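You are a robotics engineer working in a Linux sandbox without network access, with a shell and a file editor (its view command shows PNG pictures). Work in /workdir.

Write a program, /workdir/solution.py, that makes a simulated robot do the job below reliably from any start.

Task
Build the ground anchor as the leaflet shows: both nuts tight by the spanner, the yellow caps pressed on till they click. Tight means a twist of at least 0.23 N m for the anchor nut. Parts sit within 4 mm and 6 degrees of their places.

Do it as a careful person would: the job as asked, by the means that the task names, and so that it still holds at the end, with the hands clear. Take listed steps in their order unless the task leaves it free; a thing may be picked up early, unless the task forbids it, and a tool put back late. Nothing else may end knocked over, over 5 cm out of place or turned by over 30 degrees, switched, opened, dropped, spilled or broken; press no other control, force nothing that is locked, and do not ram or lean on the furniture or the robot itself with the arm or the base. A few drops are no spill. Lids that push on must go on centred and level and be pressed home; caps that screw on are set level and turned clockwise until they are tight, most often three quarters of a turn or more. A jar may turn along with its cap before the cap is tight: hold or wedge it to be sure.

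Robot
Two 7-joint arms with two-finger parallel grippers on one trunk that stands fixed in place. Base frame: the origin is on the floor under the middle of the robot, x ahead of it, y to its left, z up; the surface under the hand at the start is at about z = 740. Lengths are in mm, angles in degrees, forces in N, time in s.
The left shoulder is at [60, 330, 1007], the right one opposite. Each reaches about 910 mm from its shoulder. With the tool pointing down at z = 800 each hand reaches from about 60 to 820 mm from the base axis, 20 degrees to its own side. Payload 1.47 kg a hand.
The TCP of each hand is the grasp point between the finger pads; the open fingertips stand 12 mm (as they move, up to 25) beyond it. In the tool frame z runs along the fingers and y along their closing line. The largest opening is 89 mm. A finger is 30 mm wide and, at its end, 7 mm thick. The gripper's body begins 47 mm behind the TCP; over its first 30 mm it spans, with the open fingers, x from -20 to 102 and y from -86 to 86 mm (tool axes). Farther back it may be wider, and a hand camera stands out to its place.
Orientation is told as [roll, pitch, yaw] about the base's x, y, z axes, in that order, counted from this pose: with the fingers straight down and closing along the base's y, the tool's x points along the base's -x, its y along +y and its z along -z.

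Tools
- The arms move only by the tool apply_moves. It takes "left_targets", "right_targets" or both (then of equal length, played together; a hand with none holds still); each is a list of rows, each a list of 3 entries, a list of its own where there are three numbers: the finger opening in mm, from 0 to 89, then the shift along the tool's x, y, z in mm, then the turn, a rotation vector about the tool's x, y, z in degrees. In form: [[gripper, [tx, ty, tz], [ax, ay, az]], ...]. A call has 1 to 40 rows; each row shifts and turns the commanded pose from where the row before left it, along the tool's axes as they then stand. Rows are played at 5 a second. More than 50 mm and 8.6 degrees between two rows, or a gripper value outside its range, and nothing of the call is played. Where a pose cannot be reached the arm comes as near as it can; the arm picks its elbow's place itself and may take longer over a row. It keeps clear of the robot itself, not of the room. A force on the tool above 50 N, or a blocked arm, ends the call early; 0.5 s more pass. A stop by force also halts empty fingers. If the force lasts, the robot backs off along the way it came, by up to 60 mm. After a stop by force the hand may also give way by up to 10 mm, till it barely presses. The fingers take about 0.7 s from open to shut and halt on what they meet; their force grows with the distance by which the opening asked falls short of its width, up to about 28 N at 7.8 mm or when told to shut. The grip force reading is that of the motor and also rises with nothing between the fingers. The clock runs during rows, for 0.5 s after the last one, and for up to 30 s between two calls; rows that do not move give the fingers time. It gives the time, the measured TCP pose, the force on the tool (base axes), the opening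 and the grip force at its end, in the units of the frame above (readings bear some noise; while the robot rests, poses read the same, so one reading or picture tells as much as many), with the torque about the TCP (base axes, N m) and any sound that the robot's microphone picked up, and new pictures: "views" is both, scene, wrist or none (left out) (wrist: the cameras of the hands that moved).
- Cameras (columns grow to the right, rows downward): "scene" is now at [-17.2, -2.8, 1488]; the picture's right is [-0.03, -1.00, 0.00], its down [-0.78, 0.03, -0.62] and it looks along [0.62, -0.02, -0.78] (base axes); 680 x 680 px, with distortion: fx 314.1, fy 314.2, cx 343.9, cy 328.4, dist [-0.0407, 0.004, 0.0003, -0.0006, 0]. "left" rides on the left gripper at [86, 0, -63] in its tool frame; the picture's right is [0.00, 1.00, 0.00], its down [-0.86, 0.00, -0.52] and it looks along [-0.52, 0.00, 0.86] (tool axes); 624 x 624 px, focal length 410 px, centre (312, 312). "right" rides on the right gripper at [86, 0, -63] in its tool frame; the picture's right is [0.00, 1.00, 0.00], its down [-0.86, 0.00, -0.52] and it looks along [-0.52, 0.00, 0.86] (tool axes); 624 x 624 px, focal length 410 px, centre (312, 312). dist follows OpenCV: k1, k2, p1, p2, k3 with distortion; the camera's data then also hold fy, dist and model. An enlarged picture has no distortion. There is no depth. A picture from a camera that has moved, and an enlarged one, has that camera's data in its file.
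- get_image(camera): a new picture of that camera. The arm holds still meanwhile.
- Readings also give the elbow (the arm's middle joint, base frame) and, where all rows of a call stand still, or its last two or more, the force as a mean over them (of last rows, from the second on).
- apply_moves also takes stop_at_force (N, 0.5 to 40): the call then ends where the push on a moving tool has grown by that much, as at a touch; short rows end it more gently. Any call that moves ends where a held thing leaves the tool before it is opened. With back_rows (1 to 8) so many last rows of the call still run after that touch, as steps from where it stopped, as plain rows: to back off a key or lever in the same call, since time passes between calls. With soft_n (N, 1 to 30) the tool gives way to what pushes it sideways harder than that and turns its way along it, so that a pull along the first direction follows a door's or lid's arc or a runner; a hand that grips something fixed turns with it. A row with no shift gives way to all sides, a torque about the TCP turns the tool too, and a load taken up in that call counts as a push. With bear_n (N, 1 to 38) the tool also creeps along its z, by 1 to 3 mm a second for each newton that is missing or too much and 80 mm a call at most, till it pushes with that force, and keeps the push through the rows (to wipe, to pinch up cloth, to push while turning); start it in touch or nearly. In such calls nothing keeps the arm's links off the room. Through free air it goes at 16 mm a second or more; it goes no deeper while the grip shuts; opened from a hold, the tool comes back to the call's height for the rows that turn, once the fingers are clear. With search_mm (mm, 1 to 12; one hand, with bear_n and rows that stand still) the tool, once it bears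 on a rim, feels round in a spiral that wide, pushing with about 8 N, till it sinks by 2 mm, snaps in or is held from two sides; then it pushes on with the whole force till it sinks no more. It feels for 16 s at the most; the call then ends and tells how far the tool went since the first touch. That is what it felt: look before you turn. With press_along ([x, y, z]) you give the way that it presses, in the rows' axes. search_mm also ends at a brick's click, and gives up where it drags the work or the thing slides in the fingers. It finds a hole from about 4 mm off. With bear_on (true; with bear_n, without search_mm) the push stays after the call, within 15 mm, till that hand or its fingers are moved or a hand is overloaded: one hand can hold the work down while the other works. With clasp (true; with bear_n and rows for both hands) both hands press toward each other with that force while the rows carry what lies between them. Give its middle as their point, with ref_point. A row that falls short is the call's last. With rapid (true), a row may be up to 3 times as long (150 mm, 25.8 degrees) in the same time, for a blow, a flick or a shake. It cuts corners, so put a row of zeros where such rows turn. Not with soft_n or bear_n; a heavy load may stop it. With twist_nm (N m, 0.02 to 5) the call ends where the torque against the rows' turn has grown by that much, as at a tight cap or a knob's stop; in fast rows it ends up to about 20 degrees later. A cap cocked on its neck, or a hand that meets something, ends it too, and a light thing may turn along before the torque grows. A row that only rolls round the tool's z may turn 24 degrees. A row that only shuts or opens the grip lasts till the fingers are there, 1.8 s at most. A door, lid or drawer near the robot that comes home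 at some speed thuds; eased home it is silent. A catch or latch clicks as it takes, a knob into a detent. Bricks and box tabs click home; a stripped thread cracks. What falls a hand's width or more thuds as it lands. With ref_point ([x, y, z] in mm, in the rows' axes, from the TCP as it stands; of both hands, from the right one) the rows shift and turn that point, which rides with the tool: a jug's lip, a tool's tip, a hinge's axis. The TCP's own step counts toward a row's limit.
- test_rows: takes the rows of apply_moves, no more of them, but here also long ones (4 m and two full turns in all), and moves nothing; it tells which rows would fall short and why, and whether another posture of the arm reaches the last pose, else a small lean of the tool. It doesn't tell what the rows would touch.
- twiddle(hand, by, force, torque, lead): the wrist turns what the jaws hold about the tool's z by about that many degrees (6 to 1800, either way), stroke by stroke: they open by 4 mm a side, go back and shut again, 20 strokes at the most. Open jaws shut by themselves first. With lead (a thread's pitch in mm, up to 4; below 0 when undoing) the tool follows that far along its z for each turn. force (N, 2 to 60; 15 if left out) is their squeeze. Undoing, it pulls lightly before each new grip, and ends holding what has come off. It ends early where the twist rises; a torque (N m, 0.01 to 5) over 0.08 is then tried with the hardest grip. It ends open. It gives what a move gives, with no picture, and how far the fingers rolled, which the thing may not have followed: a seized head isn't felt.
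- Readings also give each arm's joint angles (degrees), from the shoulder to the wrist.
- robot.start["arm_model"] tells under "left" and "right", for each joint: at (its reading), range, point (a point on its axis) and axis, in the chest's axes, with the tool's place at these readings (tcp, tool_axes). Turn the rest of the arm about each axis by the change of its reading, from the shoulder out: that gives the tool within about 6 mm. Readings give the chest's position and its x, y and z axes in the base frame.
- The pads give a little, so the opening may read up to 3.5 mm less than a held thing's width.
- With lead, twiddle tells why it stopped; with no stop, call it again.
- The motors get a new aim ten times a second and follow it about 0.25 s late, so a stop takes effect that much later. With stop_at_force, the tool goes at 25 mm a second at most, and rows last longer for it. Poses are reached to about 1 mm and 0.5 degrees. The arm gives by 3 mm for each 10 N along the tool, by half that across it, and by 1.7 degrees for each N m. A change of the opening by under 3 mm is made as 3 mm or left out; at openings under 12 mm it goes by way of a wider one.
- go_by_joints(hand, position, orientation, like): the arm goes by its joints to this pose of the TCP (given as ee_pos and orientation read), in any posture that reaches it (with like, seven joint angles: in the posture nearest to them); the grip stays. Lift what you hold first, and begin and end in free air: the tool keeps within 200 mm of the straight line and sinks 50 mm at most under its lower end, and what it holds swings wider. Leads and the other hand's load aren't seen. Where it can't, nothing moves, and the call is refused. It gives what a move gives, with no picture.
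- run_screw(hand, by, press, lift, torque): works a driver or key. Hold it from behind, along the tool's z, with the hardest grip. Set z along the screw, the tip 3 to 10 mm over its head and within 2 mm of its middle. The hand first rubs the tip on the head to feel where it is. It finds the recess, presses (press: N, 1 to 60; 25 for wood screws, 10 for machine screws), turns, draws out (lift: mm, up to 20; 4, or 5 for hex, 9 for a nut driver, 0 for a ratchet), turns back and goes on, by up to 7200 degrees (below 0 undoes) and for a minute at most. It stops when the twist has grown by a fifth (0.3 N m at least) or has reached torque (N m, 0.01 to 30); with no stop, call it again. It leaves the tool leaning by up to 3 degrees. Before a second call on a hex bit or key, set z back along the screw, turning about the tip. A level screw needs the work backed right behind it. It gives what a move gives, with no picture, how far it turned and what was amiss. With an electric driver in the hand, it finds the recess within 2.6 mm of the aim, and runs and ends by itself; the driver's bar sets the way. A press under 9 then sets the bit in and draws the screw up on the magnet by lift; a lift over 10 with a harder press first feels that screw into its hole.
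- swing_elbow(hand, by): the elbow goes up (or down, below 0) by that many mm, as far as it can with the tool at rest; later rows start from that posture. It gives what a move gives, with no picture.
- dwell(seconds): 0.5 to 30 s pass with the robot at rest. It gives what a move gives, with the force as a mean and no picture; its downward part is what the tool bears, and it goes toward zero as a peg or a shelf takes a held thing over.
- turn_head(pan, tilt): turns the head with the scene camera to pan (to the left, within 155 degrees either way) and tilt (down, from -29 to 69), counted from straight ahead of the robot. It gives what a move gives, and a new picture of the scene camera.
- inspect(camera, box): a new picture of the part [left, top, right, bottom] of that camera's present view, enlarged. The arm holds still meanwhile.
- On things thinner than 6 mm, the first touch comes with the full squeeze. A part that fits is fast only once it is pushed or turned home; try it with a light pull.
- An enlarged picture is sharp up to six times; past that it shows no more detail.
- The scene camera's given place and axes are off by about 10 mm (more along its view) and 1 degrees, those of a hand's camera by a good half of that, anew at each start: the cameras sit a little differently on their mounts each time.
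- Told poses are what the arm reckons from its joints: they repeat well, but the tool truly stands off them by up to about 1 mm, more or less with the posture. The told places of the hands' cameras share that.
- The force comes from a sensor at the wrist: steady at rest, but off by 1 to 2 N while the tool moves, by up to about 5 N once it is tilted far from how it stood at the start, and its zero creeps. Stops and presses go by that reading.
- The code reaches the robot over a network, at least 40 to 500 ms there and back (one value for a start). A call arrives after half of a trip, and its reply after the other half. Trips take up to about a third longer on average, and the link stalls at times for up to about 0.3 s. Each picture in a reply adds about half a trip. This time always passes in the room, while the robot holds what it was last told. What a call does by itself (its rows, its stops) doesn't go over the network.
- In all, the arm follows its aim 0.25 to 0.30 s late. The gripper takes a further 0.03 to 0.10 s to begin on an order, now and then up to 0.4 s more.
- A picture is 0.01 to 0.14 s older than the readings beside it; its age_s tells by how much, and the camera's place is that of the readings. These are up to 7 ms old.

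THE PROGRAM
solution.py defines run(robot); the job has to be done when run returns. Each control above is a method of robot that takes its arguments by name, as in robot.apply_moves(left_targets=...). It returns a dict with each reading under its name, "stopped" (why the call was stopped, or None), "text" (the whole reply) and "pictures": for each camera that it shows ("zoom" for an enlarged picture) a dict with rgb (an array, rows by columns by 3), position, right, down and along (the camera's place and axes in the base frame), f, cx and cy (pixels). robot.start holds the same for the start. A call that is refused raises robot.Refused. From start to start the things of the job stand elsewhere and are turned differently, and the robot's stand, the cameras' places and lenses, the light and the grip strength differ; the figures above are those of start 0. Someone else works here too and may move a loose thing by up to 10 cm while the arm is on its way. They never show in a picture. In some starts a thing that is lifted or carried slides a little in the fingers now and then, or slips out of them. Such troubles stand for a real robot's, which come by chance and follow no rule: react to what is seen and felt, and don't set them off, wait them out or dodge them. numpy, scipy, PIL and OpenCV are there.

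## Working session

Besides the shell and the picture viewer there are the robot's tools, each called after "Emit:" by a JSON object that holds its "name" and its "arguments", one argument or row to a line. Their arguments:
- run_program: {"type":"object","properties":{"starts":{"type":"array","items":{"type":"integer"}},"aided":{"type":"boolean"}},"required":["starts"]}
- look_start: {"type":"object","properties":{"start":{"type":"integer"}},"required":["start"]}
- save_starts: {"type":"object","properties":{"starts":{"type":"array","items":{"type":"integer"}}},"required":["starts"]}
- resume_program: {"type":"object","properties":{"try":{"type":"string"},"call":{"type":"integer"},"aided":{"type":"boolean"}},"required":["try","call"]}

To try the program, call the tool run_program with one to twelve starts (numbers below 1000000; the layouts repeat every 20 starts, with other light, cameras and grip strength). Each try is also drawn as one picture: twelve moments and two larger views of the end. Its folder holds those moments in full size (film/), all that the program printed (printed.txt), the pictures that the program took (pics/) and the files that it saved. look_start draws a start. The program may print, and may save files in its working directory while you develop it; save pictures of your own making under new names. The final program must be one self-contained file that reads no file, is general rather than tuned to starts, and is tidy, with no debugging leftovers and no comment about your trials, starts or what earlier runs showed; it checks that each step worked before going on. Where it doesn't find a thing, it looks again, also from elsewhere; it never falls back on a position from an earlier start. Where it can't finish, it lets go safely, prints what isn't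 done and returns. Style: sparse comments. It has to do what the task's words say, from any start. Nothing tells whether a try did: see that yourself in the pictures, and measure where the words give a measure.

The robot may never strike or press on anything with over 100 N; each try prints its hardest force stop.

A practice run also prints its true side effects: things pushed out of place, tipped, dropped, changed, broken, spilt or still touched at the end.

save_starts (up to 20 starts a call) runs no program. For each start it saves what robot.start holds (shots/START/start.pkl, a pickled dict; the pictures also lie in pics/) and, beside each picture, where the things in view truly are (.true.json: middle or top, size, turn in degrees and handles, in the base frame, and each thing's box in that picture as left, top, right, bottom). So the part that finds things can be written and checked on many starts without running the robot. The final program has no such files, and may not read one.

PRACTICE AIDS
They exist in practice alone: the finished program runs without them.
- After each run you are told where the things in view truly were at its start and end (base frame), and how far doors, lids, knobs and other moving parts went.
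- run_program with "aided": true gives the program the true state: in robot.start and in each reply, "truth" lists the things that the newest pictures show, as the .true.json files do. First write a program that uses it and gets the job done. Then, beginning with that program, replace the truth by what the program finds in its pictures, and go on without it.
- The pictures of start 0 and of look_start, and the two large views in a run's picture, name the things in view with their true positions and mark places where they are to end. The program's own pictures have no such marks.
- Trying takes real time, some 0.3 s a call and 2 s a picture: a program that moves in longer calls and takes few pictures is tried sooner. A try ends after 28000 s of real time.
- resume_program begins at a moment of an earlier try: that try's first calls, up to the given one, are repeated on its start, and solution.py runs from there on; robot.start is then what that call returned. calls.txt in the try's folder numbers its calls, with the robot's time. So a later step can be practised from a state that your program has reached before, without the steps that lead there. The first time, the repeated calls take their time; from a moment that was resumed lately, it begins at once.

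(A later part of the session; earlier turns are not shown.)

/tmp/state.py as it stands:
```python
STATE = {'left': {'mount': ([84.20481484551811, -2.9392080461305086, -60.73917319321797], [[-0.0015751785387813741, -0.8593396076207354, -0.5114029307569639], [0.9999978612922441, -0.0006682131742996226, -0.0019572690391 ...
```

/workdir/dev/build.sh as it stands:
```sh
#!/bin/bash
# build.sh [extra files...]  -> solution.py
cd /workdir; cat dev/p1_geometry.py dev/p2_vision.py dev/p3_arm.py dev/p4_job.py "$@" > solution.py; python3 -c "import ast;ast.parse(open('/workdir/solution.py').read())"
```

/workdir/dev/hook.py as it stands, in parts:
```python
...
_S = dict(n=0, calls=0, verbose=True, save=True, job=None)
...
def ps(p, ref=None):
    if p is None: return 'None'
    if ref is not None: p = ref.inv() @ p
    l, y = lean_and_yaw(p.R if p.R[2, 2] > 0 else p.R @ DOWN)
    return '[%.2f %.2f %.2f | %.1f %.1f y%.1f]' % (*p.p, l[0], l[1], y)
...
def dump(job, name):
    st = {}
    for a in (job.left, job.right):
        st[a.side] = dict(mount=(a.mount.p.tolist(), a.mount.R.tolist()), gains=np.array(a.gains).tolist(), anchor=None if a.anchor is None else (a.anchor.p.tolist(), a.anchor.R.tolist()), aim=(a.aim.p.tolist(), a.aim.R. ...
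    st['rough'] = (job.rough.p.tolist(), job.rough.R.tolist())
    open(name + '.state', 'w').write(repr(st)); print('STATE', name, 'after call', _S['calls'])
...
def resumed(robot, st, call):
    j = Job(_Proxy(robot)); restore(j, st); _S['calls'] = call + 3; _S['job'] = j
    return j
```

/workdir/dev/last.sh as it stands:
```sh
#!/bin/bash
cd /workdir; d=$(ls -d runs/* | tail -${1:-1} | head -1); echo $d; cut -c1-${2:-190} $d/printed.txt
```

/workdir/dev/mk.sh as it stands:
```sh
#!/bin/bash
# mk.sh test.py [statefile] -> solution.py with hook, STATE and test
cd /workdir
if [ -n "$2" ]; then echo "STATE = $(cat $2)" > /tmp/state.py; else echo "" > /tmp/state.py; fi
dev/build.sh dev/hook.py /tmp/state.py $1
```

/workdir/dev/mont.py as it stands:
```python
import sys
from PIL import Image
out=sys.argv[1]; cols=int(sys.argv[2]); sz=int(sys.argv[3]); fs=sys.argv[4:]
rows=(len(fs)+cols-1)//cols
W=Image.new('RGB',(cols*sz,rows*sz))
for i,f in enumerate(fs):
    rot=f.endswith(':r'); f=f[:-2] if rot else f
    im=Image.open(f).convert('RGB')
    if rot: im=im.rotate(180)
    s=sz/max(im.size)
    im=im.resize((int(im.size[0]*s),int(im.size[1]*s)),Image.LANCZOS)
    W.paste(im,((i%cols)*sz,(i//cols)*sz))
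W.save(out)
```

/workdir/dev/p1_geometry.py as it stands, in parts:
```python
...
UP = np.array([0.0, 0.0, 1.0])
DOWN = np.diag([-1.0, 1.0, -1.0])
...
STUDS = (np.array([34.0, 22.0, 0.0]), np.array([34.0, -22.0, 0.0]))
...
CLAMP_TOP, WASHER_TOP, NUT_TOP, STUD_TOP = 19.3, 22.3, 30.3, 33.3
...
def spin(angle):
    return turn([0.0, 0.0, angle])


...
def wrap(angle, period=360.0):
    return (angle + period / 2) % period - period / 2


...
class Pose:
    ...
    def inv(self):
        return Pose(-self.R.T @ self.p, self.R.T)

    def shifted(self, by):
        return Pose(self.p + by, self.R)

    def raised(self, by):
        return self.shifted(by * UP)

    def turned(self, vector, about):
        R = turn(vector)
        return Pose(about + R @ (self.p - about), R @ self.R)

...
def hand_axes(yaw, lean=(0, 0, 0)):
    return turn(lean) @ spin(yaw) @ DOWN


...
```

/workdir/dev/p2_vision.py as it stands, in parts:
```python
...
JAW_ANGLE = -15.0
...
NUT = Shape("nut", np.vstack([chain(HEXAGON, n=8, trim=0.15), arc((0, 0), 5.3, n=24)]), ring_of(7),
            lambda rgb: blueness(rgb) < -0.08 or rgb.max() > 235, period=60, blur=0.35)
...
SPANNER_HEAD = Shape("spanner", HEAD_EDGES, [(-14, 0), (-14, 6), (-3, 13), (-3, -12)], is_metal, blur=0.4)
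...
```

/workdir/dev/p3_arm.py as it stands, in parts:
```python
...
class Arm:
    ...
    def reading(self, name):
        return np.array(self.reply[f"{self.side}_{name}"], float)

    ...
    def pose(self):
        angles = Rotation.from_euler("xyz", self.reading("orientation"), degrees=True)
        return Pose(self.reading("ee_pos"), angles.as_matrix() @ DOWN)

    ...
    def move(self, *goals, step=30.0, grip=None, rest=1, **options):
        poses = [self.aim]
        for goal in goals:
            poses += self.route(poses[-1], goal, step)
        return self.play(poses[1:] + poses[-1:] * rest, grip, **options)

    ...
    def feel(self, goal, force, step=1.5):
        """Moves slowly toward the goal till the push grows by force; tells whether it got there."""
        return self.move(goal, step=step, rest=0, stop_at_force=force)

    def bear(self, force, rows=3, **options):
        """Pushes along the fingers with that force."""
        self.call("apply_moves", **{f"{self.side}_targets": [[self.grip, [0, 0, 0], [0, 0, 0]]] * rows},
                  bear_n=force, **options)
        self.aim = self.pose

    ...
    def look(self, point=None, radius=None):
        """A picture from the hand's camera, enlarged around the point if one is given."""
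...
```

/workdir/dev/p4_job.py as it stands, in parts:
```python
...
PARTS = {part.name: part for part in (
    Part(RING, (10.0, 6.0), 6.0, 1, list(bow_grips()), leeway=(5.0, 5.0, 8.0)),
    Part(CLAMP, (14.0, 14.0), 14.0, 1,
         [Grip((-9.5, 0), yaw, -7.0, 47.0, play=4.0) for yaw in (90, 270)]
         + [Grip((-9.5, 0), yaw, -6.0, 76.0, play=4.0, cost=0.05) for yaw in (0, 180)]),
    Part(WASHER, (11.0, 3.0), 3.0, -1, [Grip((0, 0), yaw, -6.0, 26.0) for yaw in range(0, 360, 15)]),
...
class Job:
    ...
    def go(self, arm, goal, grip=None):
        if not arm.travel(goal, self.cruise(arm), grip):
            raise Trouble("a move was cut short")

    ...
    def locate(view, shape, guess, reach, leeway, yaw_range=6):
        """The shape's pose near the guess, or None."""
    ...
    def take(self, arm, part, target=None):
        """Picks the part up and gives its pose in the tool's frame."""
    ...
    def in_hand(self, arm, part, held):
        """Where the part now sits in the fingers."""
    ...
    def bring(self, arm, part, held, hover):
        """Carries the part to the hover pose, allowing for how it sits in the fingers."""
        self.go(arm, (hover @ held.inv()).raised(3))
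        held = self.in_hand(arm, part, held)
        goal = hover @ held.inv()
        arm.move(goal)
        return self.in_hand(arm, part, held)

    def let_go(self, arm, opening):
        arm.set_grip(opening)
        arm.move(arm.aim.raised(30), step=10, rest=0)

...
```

```bash
cd /workdir; cat > dev/t2.py <<'E'
def run(robot):
    j=resumed(robot,STATE,178); a=j.right; A=a.anchor; a.aim=a.pose; a.grip=3.5
    part=PARTS['spanner']
    found=Pose([280.88,-84.04,767.91],spin(-89.6)); held=Pose([-69.35,1.85,17.01],hand_axes(179.9)).inv()
    for s in STUDS:
        nut=A@Pose(s+NUT_TOP*UP)
        top=nut.p[2]-8+1.2+7
        def sp(nut,yaw,back,z): 
            R=spin(yaw); return Pose([*(nut.p+spin(yaw+JAW_ANGLE)@[-back,0,0])[:2],top+z],R)
        j.go(a,sp(nut,15,26,15)@held.inv())
        v=a.look(nut.p,20); nut=j.locate(v,NUT,nut,4,(2,0.3,.5),30); print('nut',ps(nut))
        yaw=25+wrap(nut.yaw-JAW_ANGLE-25,60)
        j.go(a,sp(nut,yaw,26,15)@held.inv())
        a.move(sp(nut,yaw,26,0)@held.inv())
        v=a.look(a.pose(held.p)+spin(yaw+JAW_ANGLE)@[11,0,0],32)
        held=v.tool.inv()@j.locate(v,SPANNER_HEAD,v.tool@held,5,(2,0.7,0.5))
        nut=j.locate(v,NUT,nut,4,(2,0.3,.5),5); print('nut',ps(nut))
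        yaw=25+wrap(nut.yaw-JAW_ANGLE-25,60)
        a.move(sp(nut,yaw,22,0)@held.inv(),rest=3)
        base=a.reading('force'),a.reading('ft_torque')
        for back in (10,6,4,3,2):
            ok=a.feel(sp(nut,yaw,back,0)@held.inv(),8); print(back,ok,ps(a.pose@held,nut))
        a.look(nut.p,25)
        def tw():
            F,T=a.reading('force')-base[0],a.reading('ft_torque')-base[1]
            return T[2]+np.cross(a.pose.p-nut.p,F)[2]/1000
        _S['verbose']=False; out=[]
        for i in range(30):
            a.move(a.aim.turned([0,0,-2.5],nut.p),rest=2); out.append(tw())
            if tw()>0.5: break
        for i in range(8):
            a.move(a.aim.turned([0,0,1],nut.p),rest=2); out.append(tw())
            if tw()<0.05: break
        print(np.array(out)); _S['verbose']=True
        a.look(nut.p,25)
        print(a.feel(a.aim.shifted(spin((a.pose@held).yaw+JAW_ANGLE)@[-24,0,0]),12,step=3))
    j.go(a,found.raised(12)@held.inv())
    held=j.in_hand(a,part,held)
    a.move(found.raised(6)@held.inv())
    print(a.feel(found.raised(-2)@held.inv(),2.5),ps(a.pose@held))
    j.let_go(a,24)
    dump(j,'tight')
    part=PARTS['cap']
    for s in STUDS:
        held=j.take(a,part)
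        target=A@Pose(s+(WASHER_TOP+15.8)*UP); target=Pose(target.p, spin(A.yaw + (Pose(R=DOWN) @ held).yaw))
        held=j.bring(a,part,held,target.raised(11+5))
        goal=target@held.inv(); print('goal',ps(goal))
        ok=a.feel(goal.raised(-1),4); print('ok',ok,'short',a.pose.p[2]-goal.p[2])
        a.look(target.p,25)
        for f in (10,20,30,38):
            a.bear(f); print(f,'short',a.pose.p[2]-goal.p[2])
            if 'click' in a.reply['text']: break
        a.look(target.p,25)
        j.let_go(a,33)
        a.look(target.p,25)
E
dev/mk.sh dev/t2.py runs/007_start2/clamp.state
```

```text
(no output)
```

Emit:
{"name": "resume_program", "arguments": {
  "try": "011_start2",
  "call": 178
}}

```text
start 2: the program ran to its end; ended at 759 s after 111 calls; force stops 0; side effects: none; picture: runs/013_start2/film.png
truly, at the start (base frame, mm): anchor ring middle [457.0, 196.0, 763.0], turned -162.0 degrees; ring clamp middle [355.0, 230.0, 758.0], turned -90.0 degrees; thick washer middle [480.0, -145.0, 760.0], turned -90.0 degrees; thick washer middle [480.0, -215.0, 760.0], turned -90.0 degrees; anchor nut middle [410.0, -145.0, 761.0], turned -90.0 degrees; nut cap middle [340.0, -145.0, 759.0], turned -90.0 degrees; anchor nut middle [410.0, -215.0, 761.0], turned -90.0 degrees; nut cap middle [340.0, -215.0, 759.0], turned -90.0 degrees; anchor slab middle [412.0, 20.0, 789.0], turned -90.0 degrees; ground anchor board middle [390.0, 20.0, 752.0], turned -90.0 degrees; fitting spanner middle [280.0, -11.0, 764.0], turned -90.0 degrees; anchor leaflet middle [712.0, 26.0, 873.0], turned -98.0 degrees
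truly, at the end (base frame, mm): anchor ring middle [395.0, 20.0, 799.0], turned -90.0 degrees; ring clamp middle [437.0, 22.0, 805.0], turned -90.0 degrees; thick washer middle [446.0, 44.0, 813.0], turned -91.0 degrees; thick washer middle [446.0, 0.0, 813.0], turned -92.0 degrees; nut cap middle [446.0, 44.0, 825.0], turned -88.0 degrees; nut cap middle [446.0, 0.0, 824.0], turned -89.0 degrees; anchor slab middle [413.0, 22.0, 789.0], turned -90.0 degrees; ground anchor board middle [390.0, 21.0, 752.0], turned -90.0 degrees; fitting spanner middle [282.0, -11.0, 764.0], turned -91.0 degrees; anchor leaflet middle [712.0, 26.0, 873.0], turned -98.0 degrees
8 -9.9 35.2] T[-0.41 0.08 -0.02] w26.0/24.7
38 short -9.323971400217943
  #265 t723.6 r apply p[445.9 43.2 838.9] o[0.3 -0.8 0.4] F[0.0 0.0 -0.2] T[0.01 -0.01 -0.01] w32.9/0.0
  #266 t725.1 r apply p[444.5 42.4 846.3] o[0.1 -0.1 0.6] F[-0.2 0.2 -0.1] T[-0.02 -0.03 -0.01] w32.9/0.0
  #268 t728.9 r apply p[412.1 -188.3 987.8] o[0.5 22.0 0.7] F[-0.1 0.0 -0.2] T[0.0 0.01 0.0] w88.3/0.1
    v17 cap [340.38 -215.42 767.37 | -0.0 0.0 y-0.0] sup 0.77 col True
  #270 t732.7 r apply p[340.1 -215.4 809.3] o[-0.1 0.0 0.1] F[-0.1 0.1 -0.1] T[-0.01 -0.02 0.0] w35.9/0.1
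    v18 cap [339.00 -215.38 767.80 | -0.1 0.0 y0.0] sup 0.88 col True tool [-1.12 0.06 -41.50 | -0.0 0.1 y-0.1]
  #272 t734.4 r apply p[339.6 -215.5 797.8] o[-0.1 0.0 0.1] F[0.0 0.0 -0.1] T[0.02 0.0 0.0] w35.9/0.1
  #273 t736.0 r apply p[338.8 -215.4 783.6] o[-0.1 0.0 0.1] F[-0.3 0.1 -0.4] T[0.0 -0.04 -0.01] w35.9/0.0
  #274 t737.8 r apply p[339.0 -215.5 783.6] o[-0.1 0.0 0.1] F[-0.2 0.2 -0.4] T[-0.01 -0.03 0.0] w26.0/24.8
  #275 t739.0 r apply p[339.0 -215.3 797.4] o[-0.1 0.0 0.2] F[-0.2 0.2 -0.2] T[-0.02 -0.02 -0.01] w26.0/25.3
  #276 t742.4 r apply p[445.7 -2.3 866.2] o[0.2 0.1 0.6] F[0.1 0.0 -0.3] T[0.01 0.02 -0.01] w26.0/24.9
    v19 cap [445.57 -2.40 850.28 | 0.2 0.4 y0.5] sup 0.96 col True tool [-0.10 -0.16 -15.92 | -0.0 0.3 y-0.1]
  #278 t744.1 r apply p[444.2 -1.4 863.1] o[0.1 -0.4 0.7] F[-0.1 0.1 -0.3] T[0.0 -0.01 0.0] w26.0/25.0
    v20 cap [444.20 -1.53 847.19 | 0.1 -0.1 y0.5] sup 0.96 col True tool [-0.11 -0.16 -15.91 | 0.0 0.3 y-0.1]
goal [444.57 -1.83 847.10 | -0.0 -0.3 y0.6]
  #280 t747.9 r apply p[444.9 -1.4 849.4] o[0.1 -0.4 0.7] F[-0.2 0.0 0.5] T[0.02 0.0 -0.01] w26.0/25.3 stopped in row 12 (right hand): touch
ok False short 2.302174908027382
  #282 t749.8 r apply p[445.0 -1.2 849.2] o[0.3 -0.6 0.7] F[-1.7 -0.9 11.5] T[-0.06 0.02 0.0] w26.0/25.3
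10 short 2.1021749080274503
  #283 t751.2 r apply p[444.4 -1.3 847.9] o[0.3 -0.7 0.7] F[-3.7 -4.7 18.6] T[-0.13 0.04 -0.01] w26.0/25.2 heard: snap
20 short 0.8021749080273821
  #284 t752.6 r apply p[445.3 -1.4 842.1] o[0.4 -0.8 0.6] F[-2.4 -5.0 21.0] T[-0.12 0.05 -0.01] w26.0/26.8
30 short -4.997825091972572
  #285 t754.0 r apply p[445.9 -1.1 837.3] o[0.2 -0.9 0.5] F[-4.3 -10.0 35.5] T[-0.38 0.06 0.01] w26.0/25.3
38 short -9.79782509197264
  #287 t756.6 r apply p[446.2 -0.8 836.8] o[0.7 -0.9 0.6] F[0.0 0.2 -0.2] T[-0.01 0.0 -0.01] w33.2/0.1
  #288 t758.0 r apply p[445.2 -1.6 846.5] o[-0.2 -0.2 0.6] F[0.0 0.3 -0.5] T[-0.02 -0.01 -0.01] w33.2/0.1
```

```bash
cd /workdir; dev/last.sh 1 200 | grep -v "^    v" | head -72 | cut -c1-170; cd runs/013_start2;  python3 ../../dev/mont.py /tmp/m.png 4 380 v003.png v004.png v007.png v008.png v014.png v015.png v016.png v023.png
```

```text
runs/013_start2
  #182 t598.5 r apply p[350.0 25.4 855.3] o[-0.3 0.4 -165.1] F[-0.1 0.0 -1.4] T[0.02 0.0 -0.01] w14.4/28.1
nut [444.85 42.88 823.57 | -0.1 -0.0 y9.3]
  #184 t600.8 r apply p[355.2 11.6 855.1] o[-0.1 0.3 -155.5] F[0.1 0.0 -1.3] T[0.02 0.01 -0.01] w14.4/27.8
  #185 t602.0 r apply p[355.1 12.2 840.7] o[0.0 0.0 -155.6] F[-0.1 0.1 -1.3] T[0.02 -0.02 -0.01] w14.4/27.8
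nut [444.75 42.74 823.62 | -0.1 -0.0 y9.4]
  #187 t604.2 r apply p[358.4 12.8 840.4] o[0.0 0.0 -156.6] F[-0.1 0.0 -1.4] T[0.01 0.0 -0.02] w14.4/27.3
  #188 t606.8 r apply p[370.7 14.7 841.2] o[-0.1 0.0 -156.6] F[-0.3 0.1 -1.4] T[0.0 -0.05 0.0] w14.4/28.1
10 True [-10.00 -0.14 0.47 | 0.1 -0.0 y15.0]
  #189 t608.2 r apply p[374.7 15.6 840.7] o[0.0 0.1 -156.6] F[-0.2 -0.6 -1.3] T[0.02 -0.04 -0.04] w14.4/27.9
6 True [-5.87 0.07 0.09 | 0.1 -0.2 y15.0]
  #190 t609.4 r apply p[376.2 15.9 841.0] o[0.0 0.1 -156.7] F[-0.2 -0.8 -1.1] T[0.01 -0.05 -0.07] w14.4/27.5
4 True [-4.31 0.00 0.39 | 0.1 -0.2 y14.9]
  #191 t610.4 r apply p[376.9 16.3 840.5] o[0.0 0.0 -156.8] F[-0.5 -1.7 -1.6] T[-0.04 -0.01 -0.12] w14.4/28.5
3 True [-3.56 0.16 -0.23 | 0.0 -0.1 y14.8]
  #192 t611.5 r apply p[377.0 16.2 840.7] o[0.0 -0.1 -156.7] F[-3.2 -3.6 -0.3] T[-0.07 -0.03 -0.2] w14.4/28.2
2 True [-3.53 0.15 -0.15 | 0.0 0.0 y14.9]
[ 0.07  0.12 -0.01  0.14  0.15  0.29  0.29  0.33  0.39  0.29  0.38  0.42  0.43  0.65  0.25 -0.02]
  #211 t637.6 r apply p[353.1 67.0 841.4] o[0.1 -0.4 170.6] F[-0.1 0.0 -1.5] T[0.02 -0.02 -0.01] w14.4/27.5
True
  #212 t640.0 r apply p[350.8 -17.6 855.0] o[-0.4 0.4 -166.1] F[-0.2 0.1 -1.2] T[0.0 -0.04 -0.01] w14.4/27.6
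nut [445.25 -0.75 823.50 | -0.0 0.0 y8.5]
  #214 t642.3 r apply p[355.3 -30.1 854.9] o[-0.2 0.0 -157.6] F[-0.2 0.1 -1.3] T[0.0 -0.03 -0.01] w14.4/28.5
  #215 t643.5 r apply p[355.2 -30.1 840.5] o[-0.2 0.0 -157.6] F[-0.1 0.2 -1.3] T[-0.02 -0.01 -0.01] w14.4/27.9
nut [445.48 -0.92 823.56 | -0.1 -0.0 y8.5]
  #217 t645.7 r apply p[359.0 -29.5 840.2] o[-0.2 0.0 -157.0] F[-0.2 0.2 -1.6] T[-0.01 -0.04 0.0] w14.4/28.4
  #218 t648.3 r apply p[371.1 -27.4 839.8] o[-0.1 -0.1 -157.3] F[-0.5 -2.2 -1.4] T[-0.05 -0.02 -0.16] w14.4/28.2
10 True [-10.25 0.46 -0.47 | 0.0 -0.0 y14.9]
  #219 t649.7 r apply p[374.5 -27.1 840.4] o[-0.1 -0.1 -157.3] F[-0.7 -2.1 -1.5] T[-0.06 -0.03 -0.14] w14.4/28.2
6 True [-6.85 0.25 0.13 | 0.0 -0.0 y14.9]
  #220 t650.9 r apply p[376.7 -26.8 840.8] o[-0.1 -0.1 -157.4] F[-0.6 -2.5 -1.6] T[-0.1 -0.02 -0.18] w14.4/27.9
4 True [-4.60 0.10 0.53 | 0.0 -0.0 y14.8]
  #221 t651.9 r apply p[377.1 -26.8 840.5] o[0.0 -0.1 -157.3] F[-2.5 -3.3 -0.2] T[-0.13 -0.04 -0.2] w14.4/27.4
3 True [-4.22 0.14 0.23 | -0.1 -0.0 y14.9]
  #222 t652.9 r apply p[377.2 -26.9 840.4] o[0.0 -0.1 -157.3] F[-5.1 -4.2 0.9] T[-0.11 -0.11 -0.19] w14.4/27.9
2 True [-4.14 0.02 0.13 | -0.1 -0.0 y14.9]
[ 0.01 -0.02  0.07  0.1  -0.01  0.24  0.11  0.3   0.42  0.22  0.5   0.64  0.01]
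  #238 t673.9 r apply p[374.0 10.0 839.9] o[0.1 0.0 173.5] F[-1.5 -1.7 -1.5] T[-0.02 0.01 -0.15] w14.4/28.0 stopped in row 5 (right hand): touch
False
  #239 t678.1 r apply p[281.9 -12.8 796.2] o[-0.2 0.0 89.3] F[-0.2 -0.1 -1.3] T[0.03 -0.04 -0.02] w14.4/28.1
  #241 t679.8 r apply p[282.5 -15.8 792.6] o[-2.7 -1.8 89.4] F[-0.4 0.2 -1.3] T[-0.01 -0.05 -0.01] w14.4/27.7
  #242 t682.1 r apply p[282.7 -16.2 785.9] o[-2.8 -1.8 89.4] F[0.1 -0.1 -0.1] T[-0.06 -0.06 0.0] w14.4/27.5 stopped in row 6 (right hand): touch
False [281.66 -84.57 766.86 | 0.3 -0.4 y-89.8]
  #243 t683.9 r apply p[282.4 -15.1 786.0] o[-2.8 -1.7 89.4] F[0.0 0.1 -0.4] T[0.0 -0.01 -0.01] w23.6/0.0
  #244 t685.3 r apply p[282.2 -15.7 816.2] o[-2.4 -1.8 89.4] F[0.0 -0.2 -0.3] T[0.05 -0.01 -0.01] w23.6/0.1
STATE tight after call 244
  #245 t694.1 r apply p[412.7 -188.3 988.1] o[0.3 21.8 0.7] F[-0.1 -0.1 -0.3] T[0.03 0.0 -0.01] w88.7/0.0
  #246 t695.1 r apply p[412.6 -188.3 988.1] o[0.3 21.7 0.6] F[0.0 -0.1 -0.2] T[0.02 0.02 0.0] w88.7/0.1
  #248 t699.0 r apply p[339.3 -145.3 809.3] o[0.2 0.2 0.0] F[-0.1 0.1 0.0] T[0.01 -0.02 -0.02] w35.9/0.0
  #250 t700.7 r apply p[339.1 -145.3 797.7] o[-0.2 0.1 0.0] F[-0.1 0.2 0.0] T[-0.02 -0.01 0.0] w35.9/0.1
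  #251 t702.3 r apply p[339.6 -145.4 783.2] o[-0.2 0.1 0.0] F[-0.3 -0.1 0.0] T[0.03 -0.04 -0.01] w35.9/0.2
  #252 t704.1 r apply p[339.4 -145.4 783.3] o[-0.2 0.1 0.0] F[-0.1 0.0 0.0] T[0.01 -0.01 -0.01] w26.0/25.5
  #253 t705.4 r apply p[339.3 -145.5 797.7] o[-0.2 0.1 0.0] F[-0.2 0.0 -0.4] T[0.01 -0.03 -0.01] w26.0/25.0
  #254 t708.8 r apply p[444.4 41.9 865.9] o[-0.3 0.0 0.5] F[-0.2 0.3 -0.2] T[-0.03 -0.04 -0.01] w26.0/25.4
  #256 t710.5 r apply p[444.1 41.7 863.6] o[-0.3 0.0 0.5] F[-0.1 0.2 -0.2] T[-0.02 -0.02 -0.02] w26.0/24.9
goal [444.19 42.21 847.02 | -0.1 -0.0 y0.6]
  #258 t714.4 r apply p[444.5 42.2 849.4] o[0.2 0.0 0.5] F[-0.3 0.2 0.5] T[0.0 -0.06 -0.02] w26.0/25.3 stopped in row 12 (right hand): touch
ok False short 2.376028599781989
  #260 t716.3 r apply p[444.9 42.8 849.1] o[0.4 -0.1 0.5] F[-1.2 -2.1 11.2] T[-0.11 0.01 -0.02] w26.0/25.2
10 short 2.0760285997820347
  #261 t717.7 r apply p[444.9 43.0 848.8] o[0.4 -0.5 0.6] F[-2.8 -4.4 19.3] T[-0.11 0.02 -0.01] w26.0/26.0
20 short 1.7760285997819665
  #262 t719.1 r apply p[445.3 43.1 842.4] o[0.4 -0.7 0.5] F[-1.9 -4.7 21.4] T[-0.17 -0.02 -0.01] w26.0/26.1
30 short -4.623971400218011
  #263 t720.5 r apply p[445.8 43.1 837.7] o[0.3 -0.8 0.5] F[-3.8 -9.9 35.2] T[-0.41 0.08 -0.02] w26.0/24.7
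38 short -9.323971400217943
  #265 t723.6 r apply p[445.9 43.2 838.9] o[0.3 -0.8 0.4] F[0.0 0.0 -0.2] T[0.01 -0.01 -0.01] w32.9/0.0
  #266 t725.1 r apply p[444.5 42.4 846.3] o[0.1 -0.1 0.6] F[-0.2 0.2 -0.1] T[-0.02 -0.03 -0.01] w32.9/0.0
  #268 t728.9 r apply p[412.1 -188.3 987.8] o[0.5 22.0 0.7] F[-0.1 0.0 -0.2] T[0.0 0.01 0.0] w88.3/0.1
  #270 t732.7 r apply p[340.1 -215.4 809.3] o[-0.1 0.0 0.1] F[-0.1 0.1 -0.1] T[-0.01 -0.02 0.0] w35.9/0.1
  #272 t734.4 r apply p[339.6 -215.5 797.8] o[-0.1 0.0 0.1] F[0.0 0.0 -0.1] T[0.02 0.0 0.0] w35.9/0.1
  #273 t736.0 r apply p[338.8 -215.4 783.6] o[-0.1 0.0 0.1] F[-0.3 0.1 -0.4] T[0.0 -0.04 -0.01] w35.9/0.0
```

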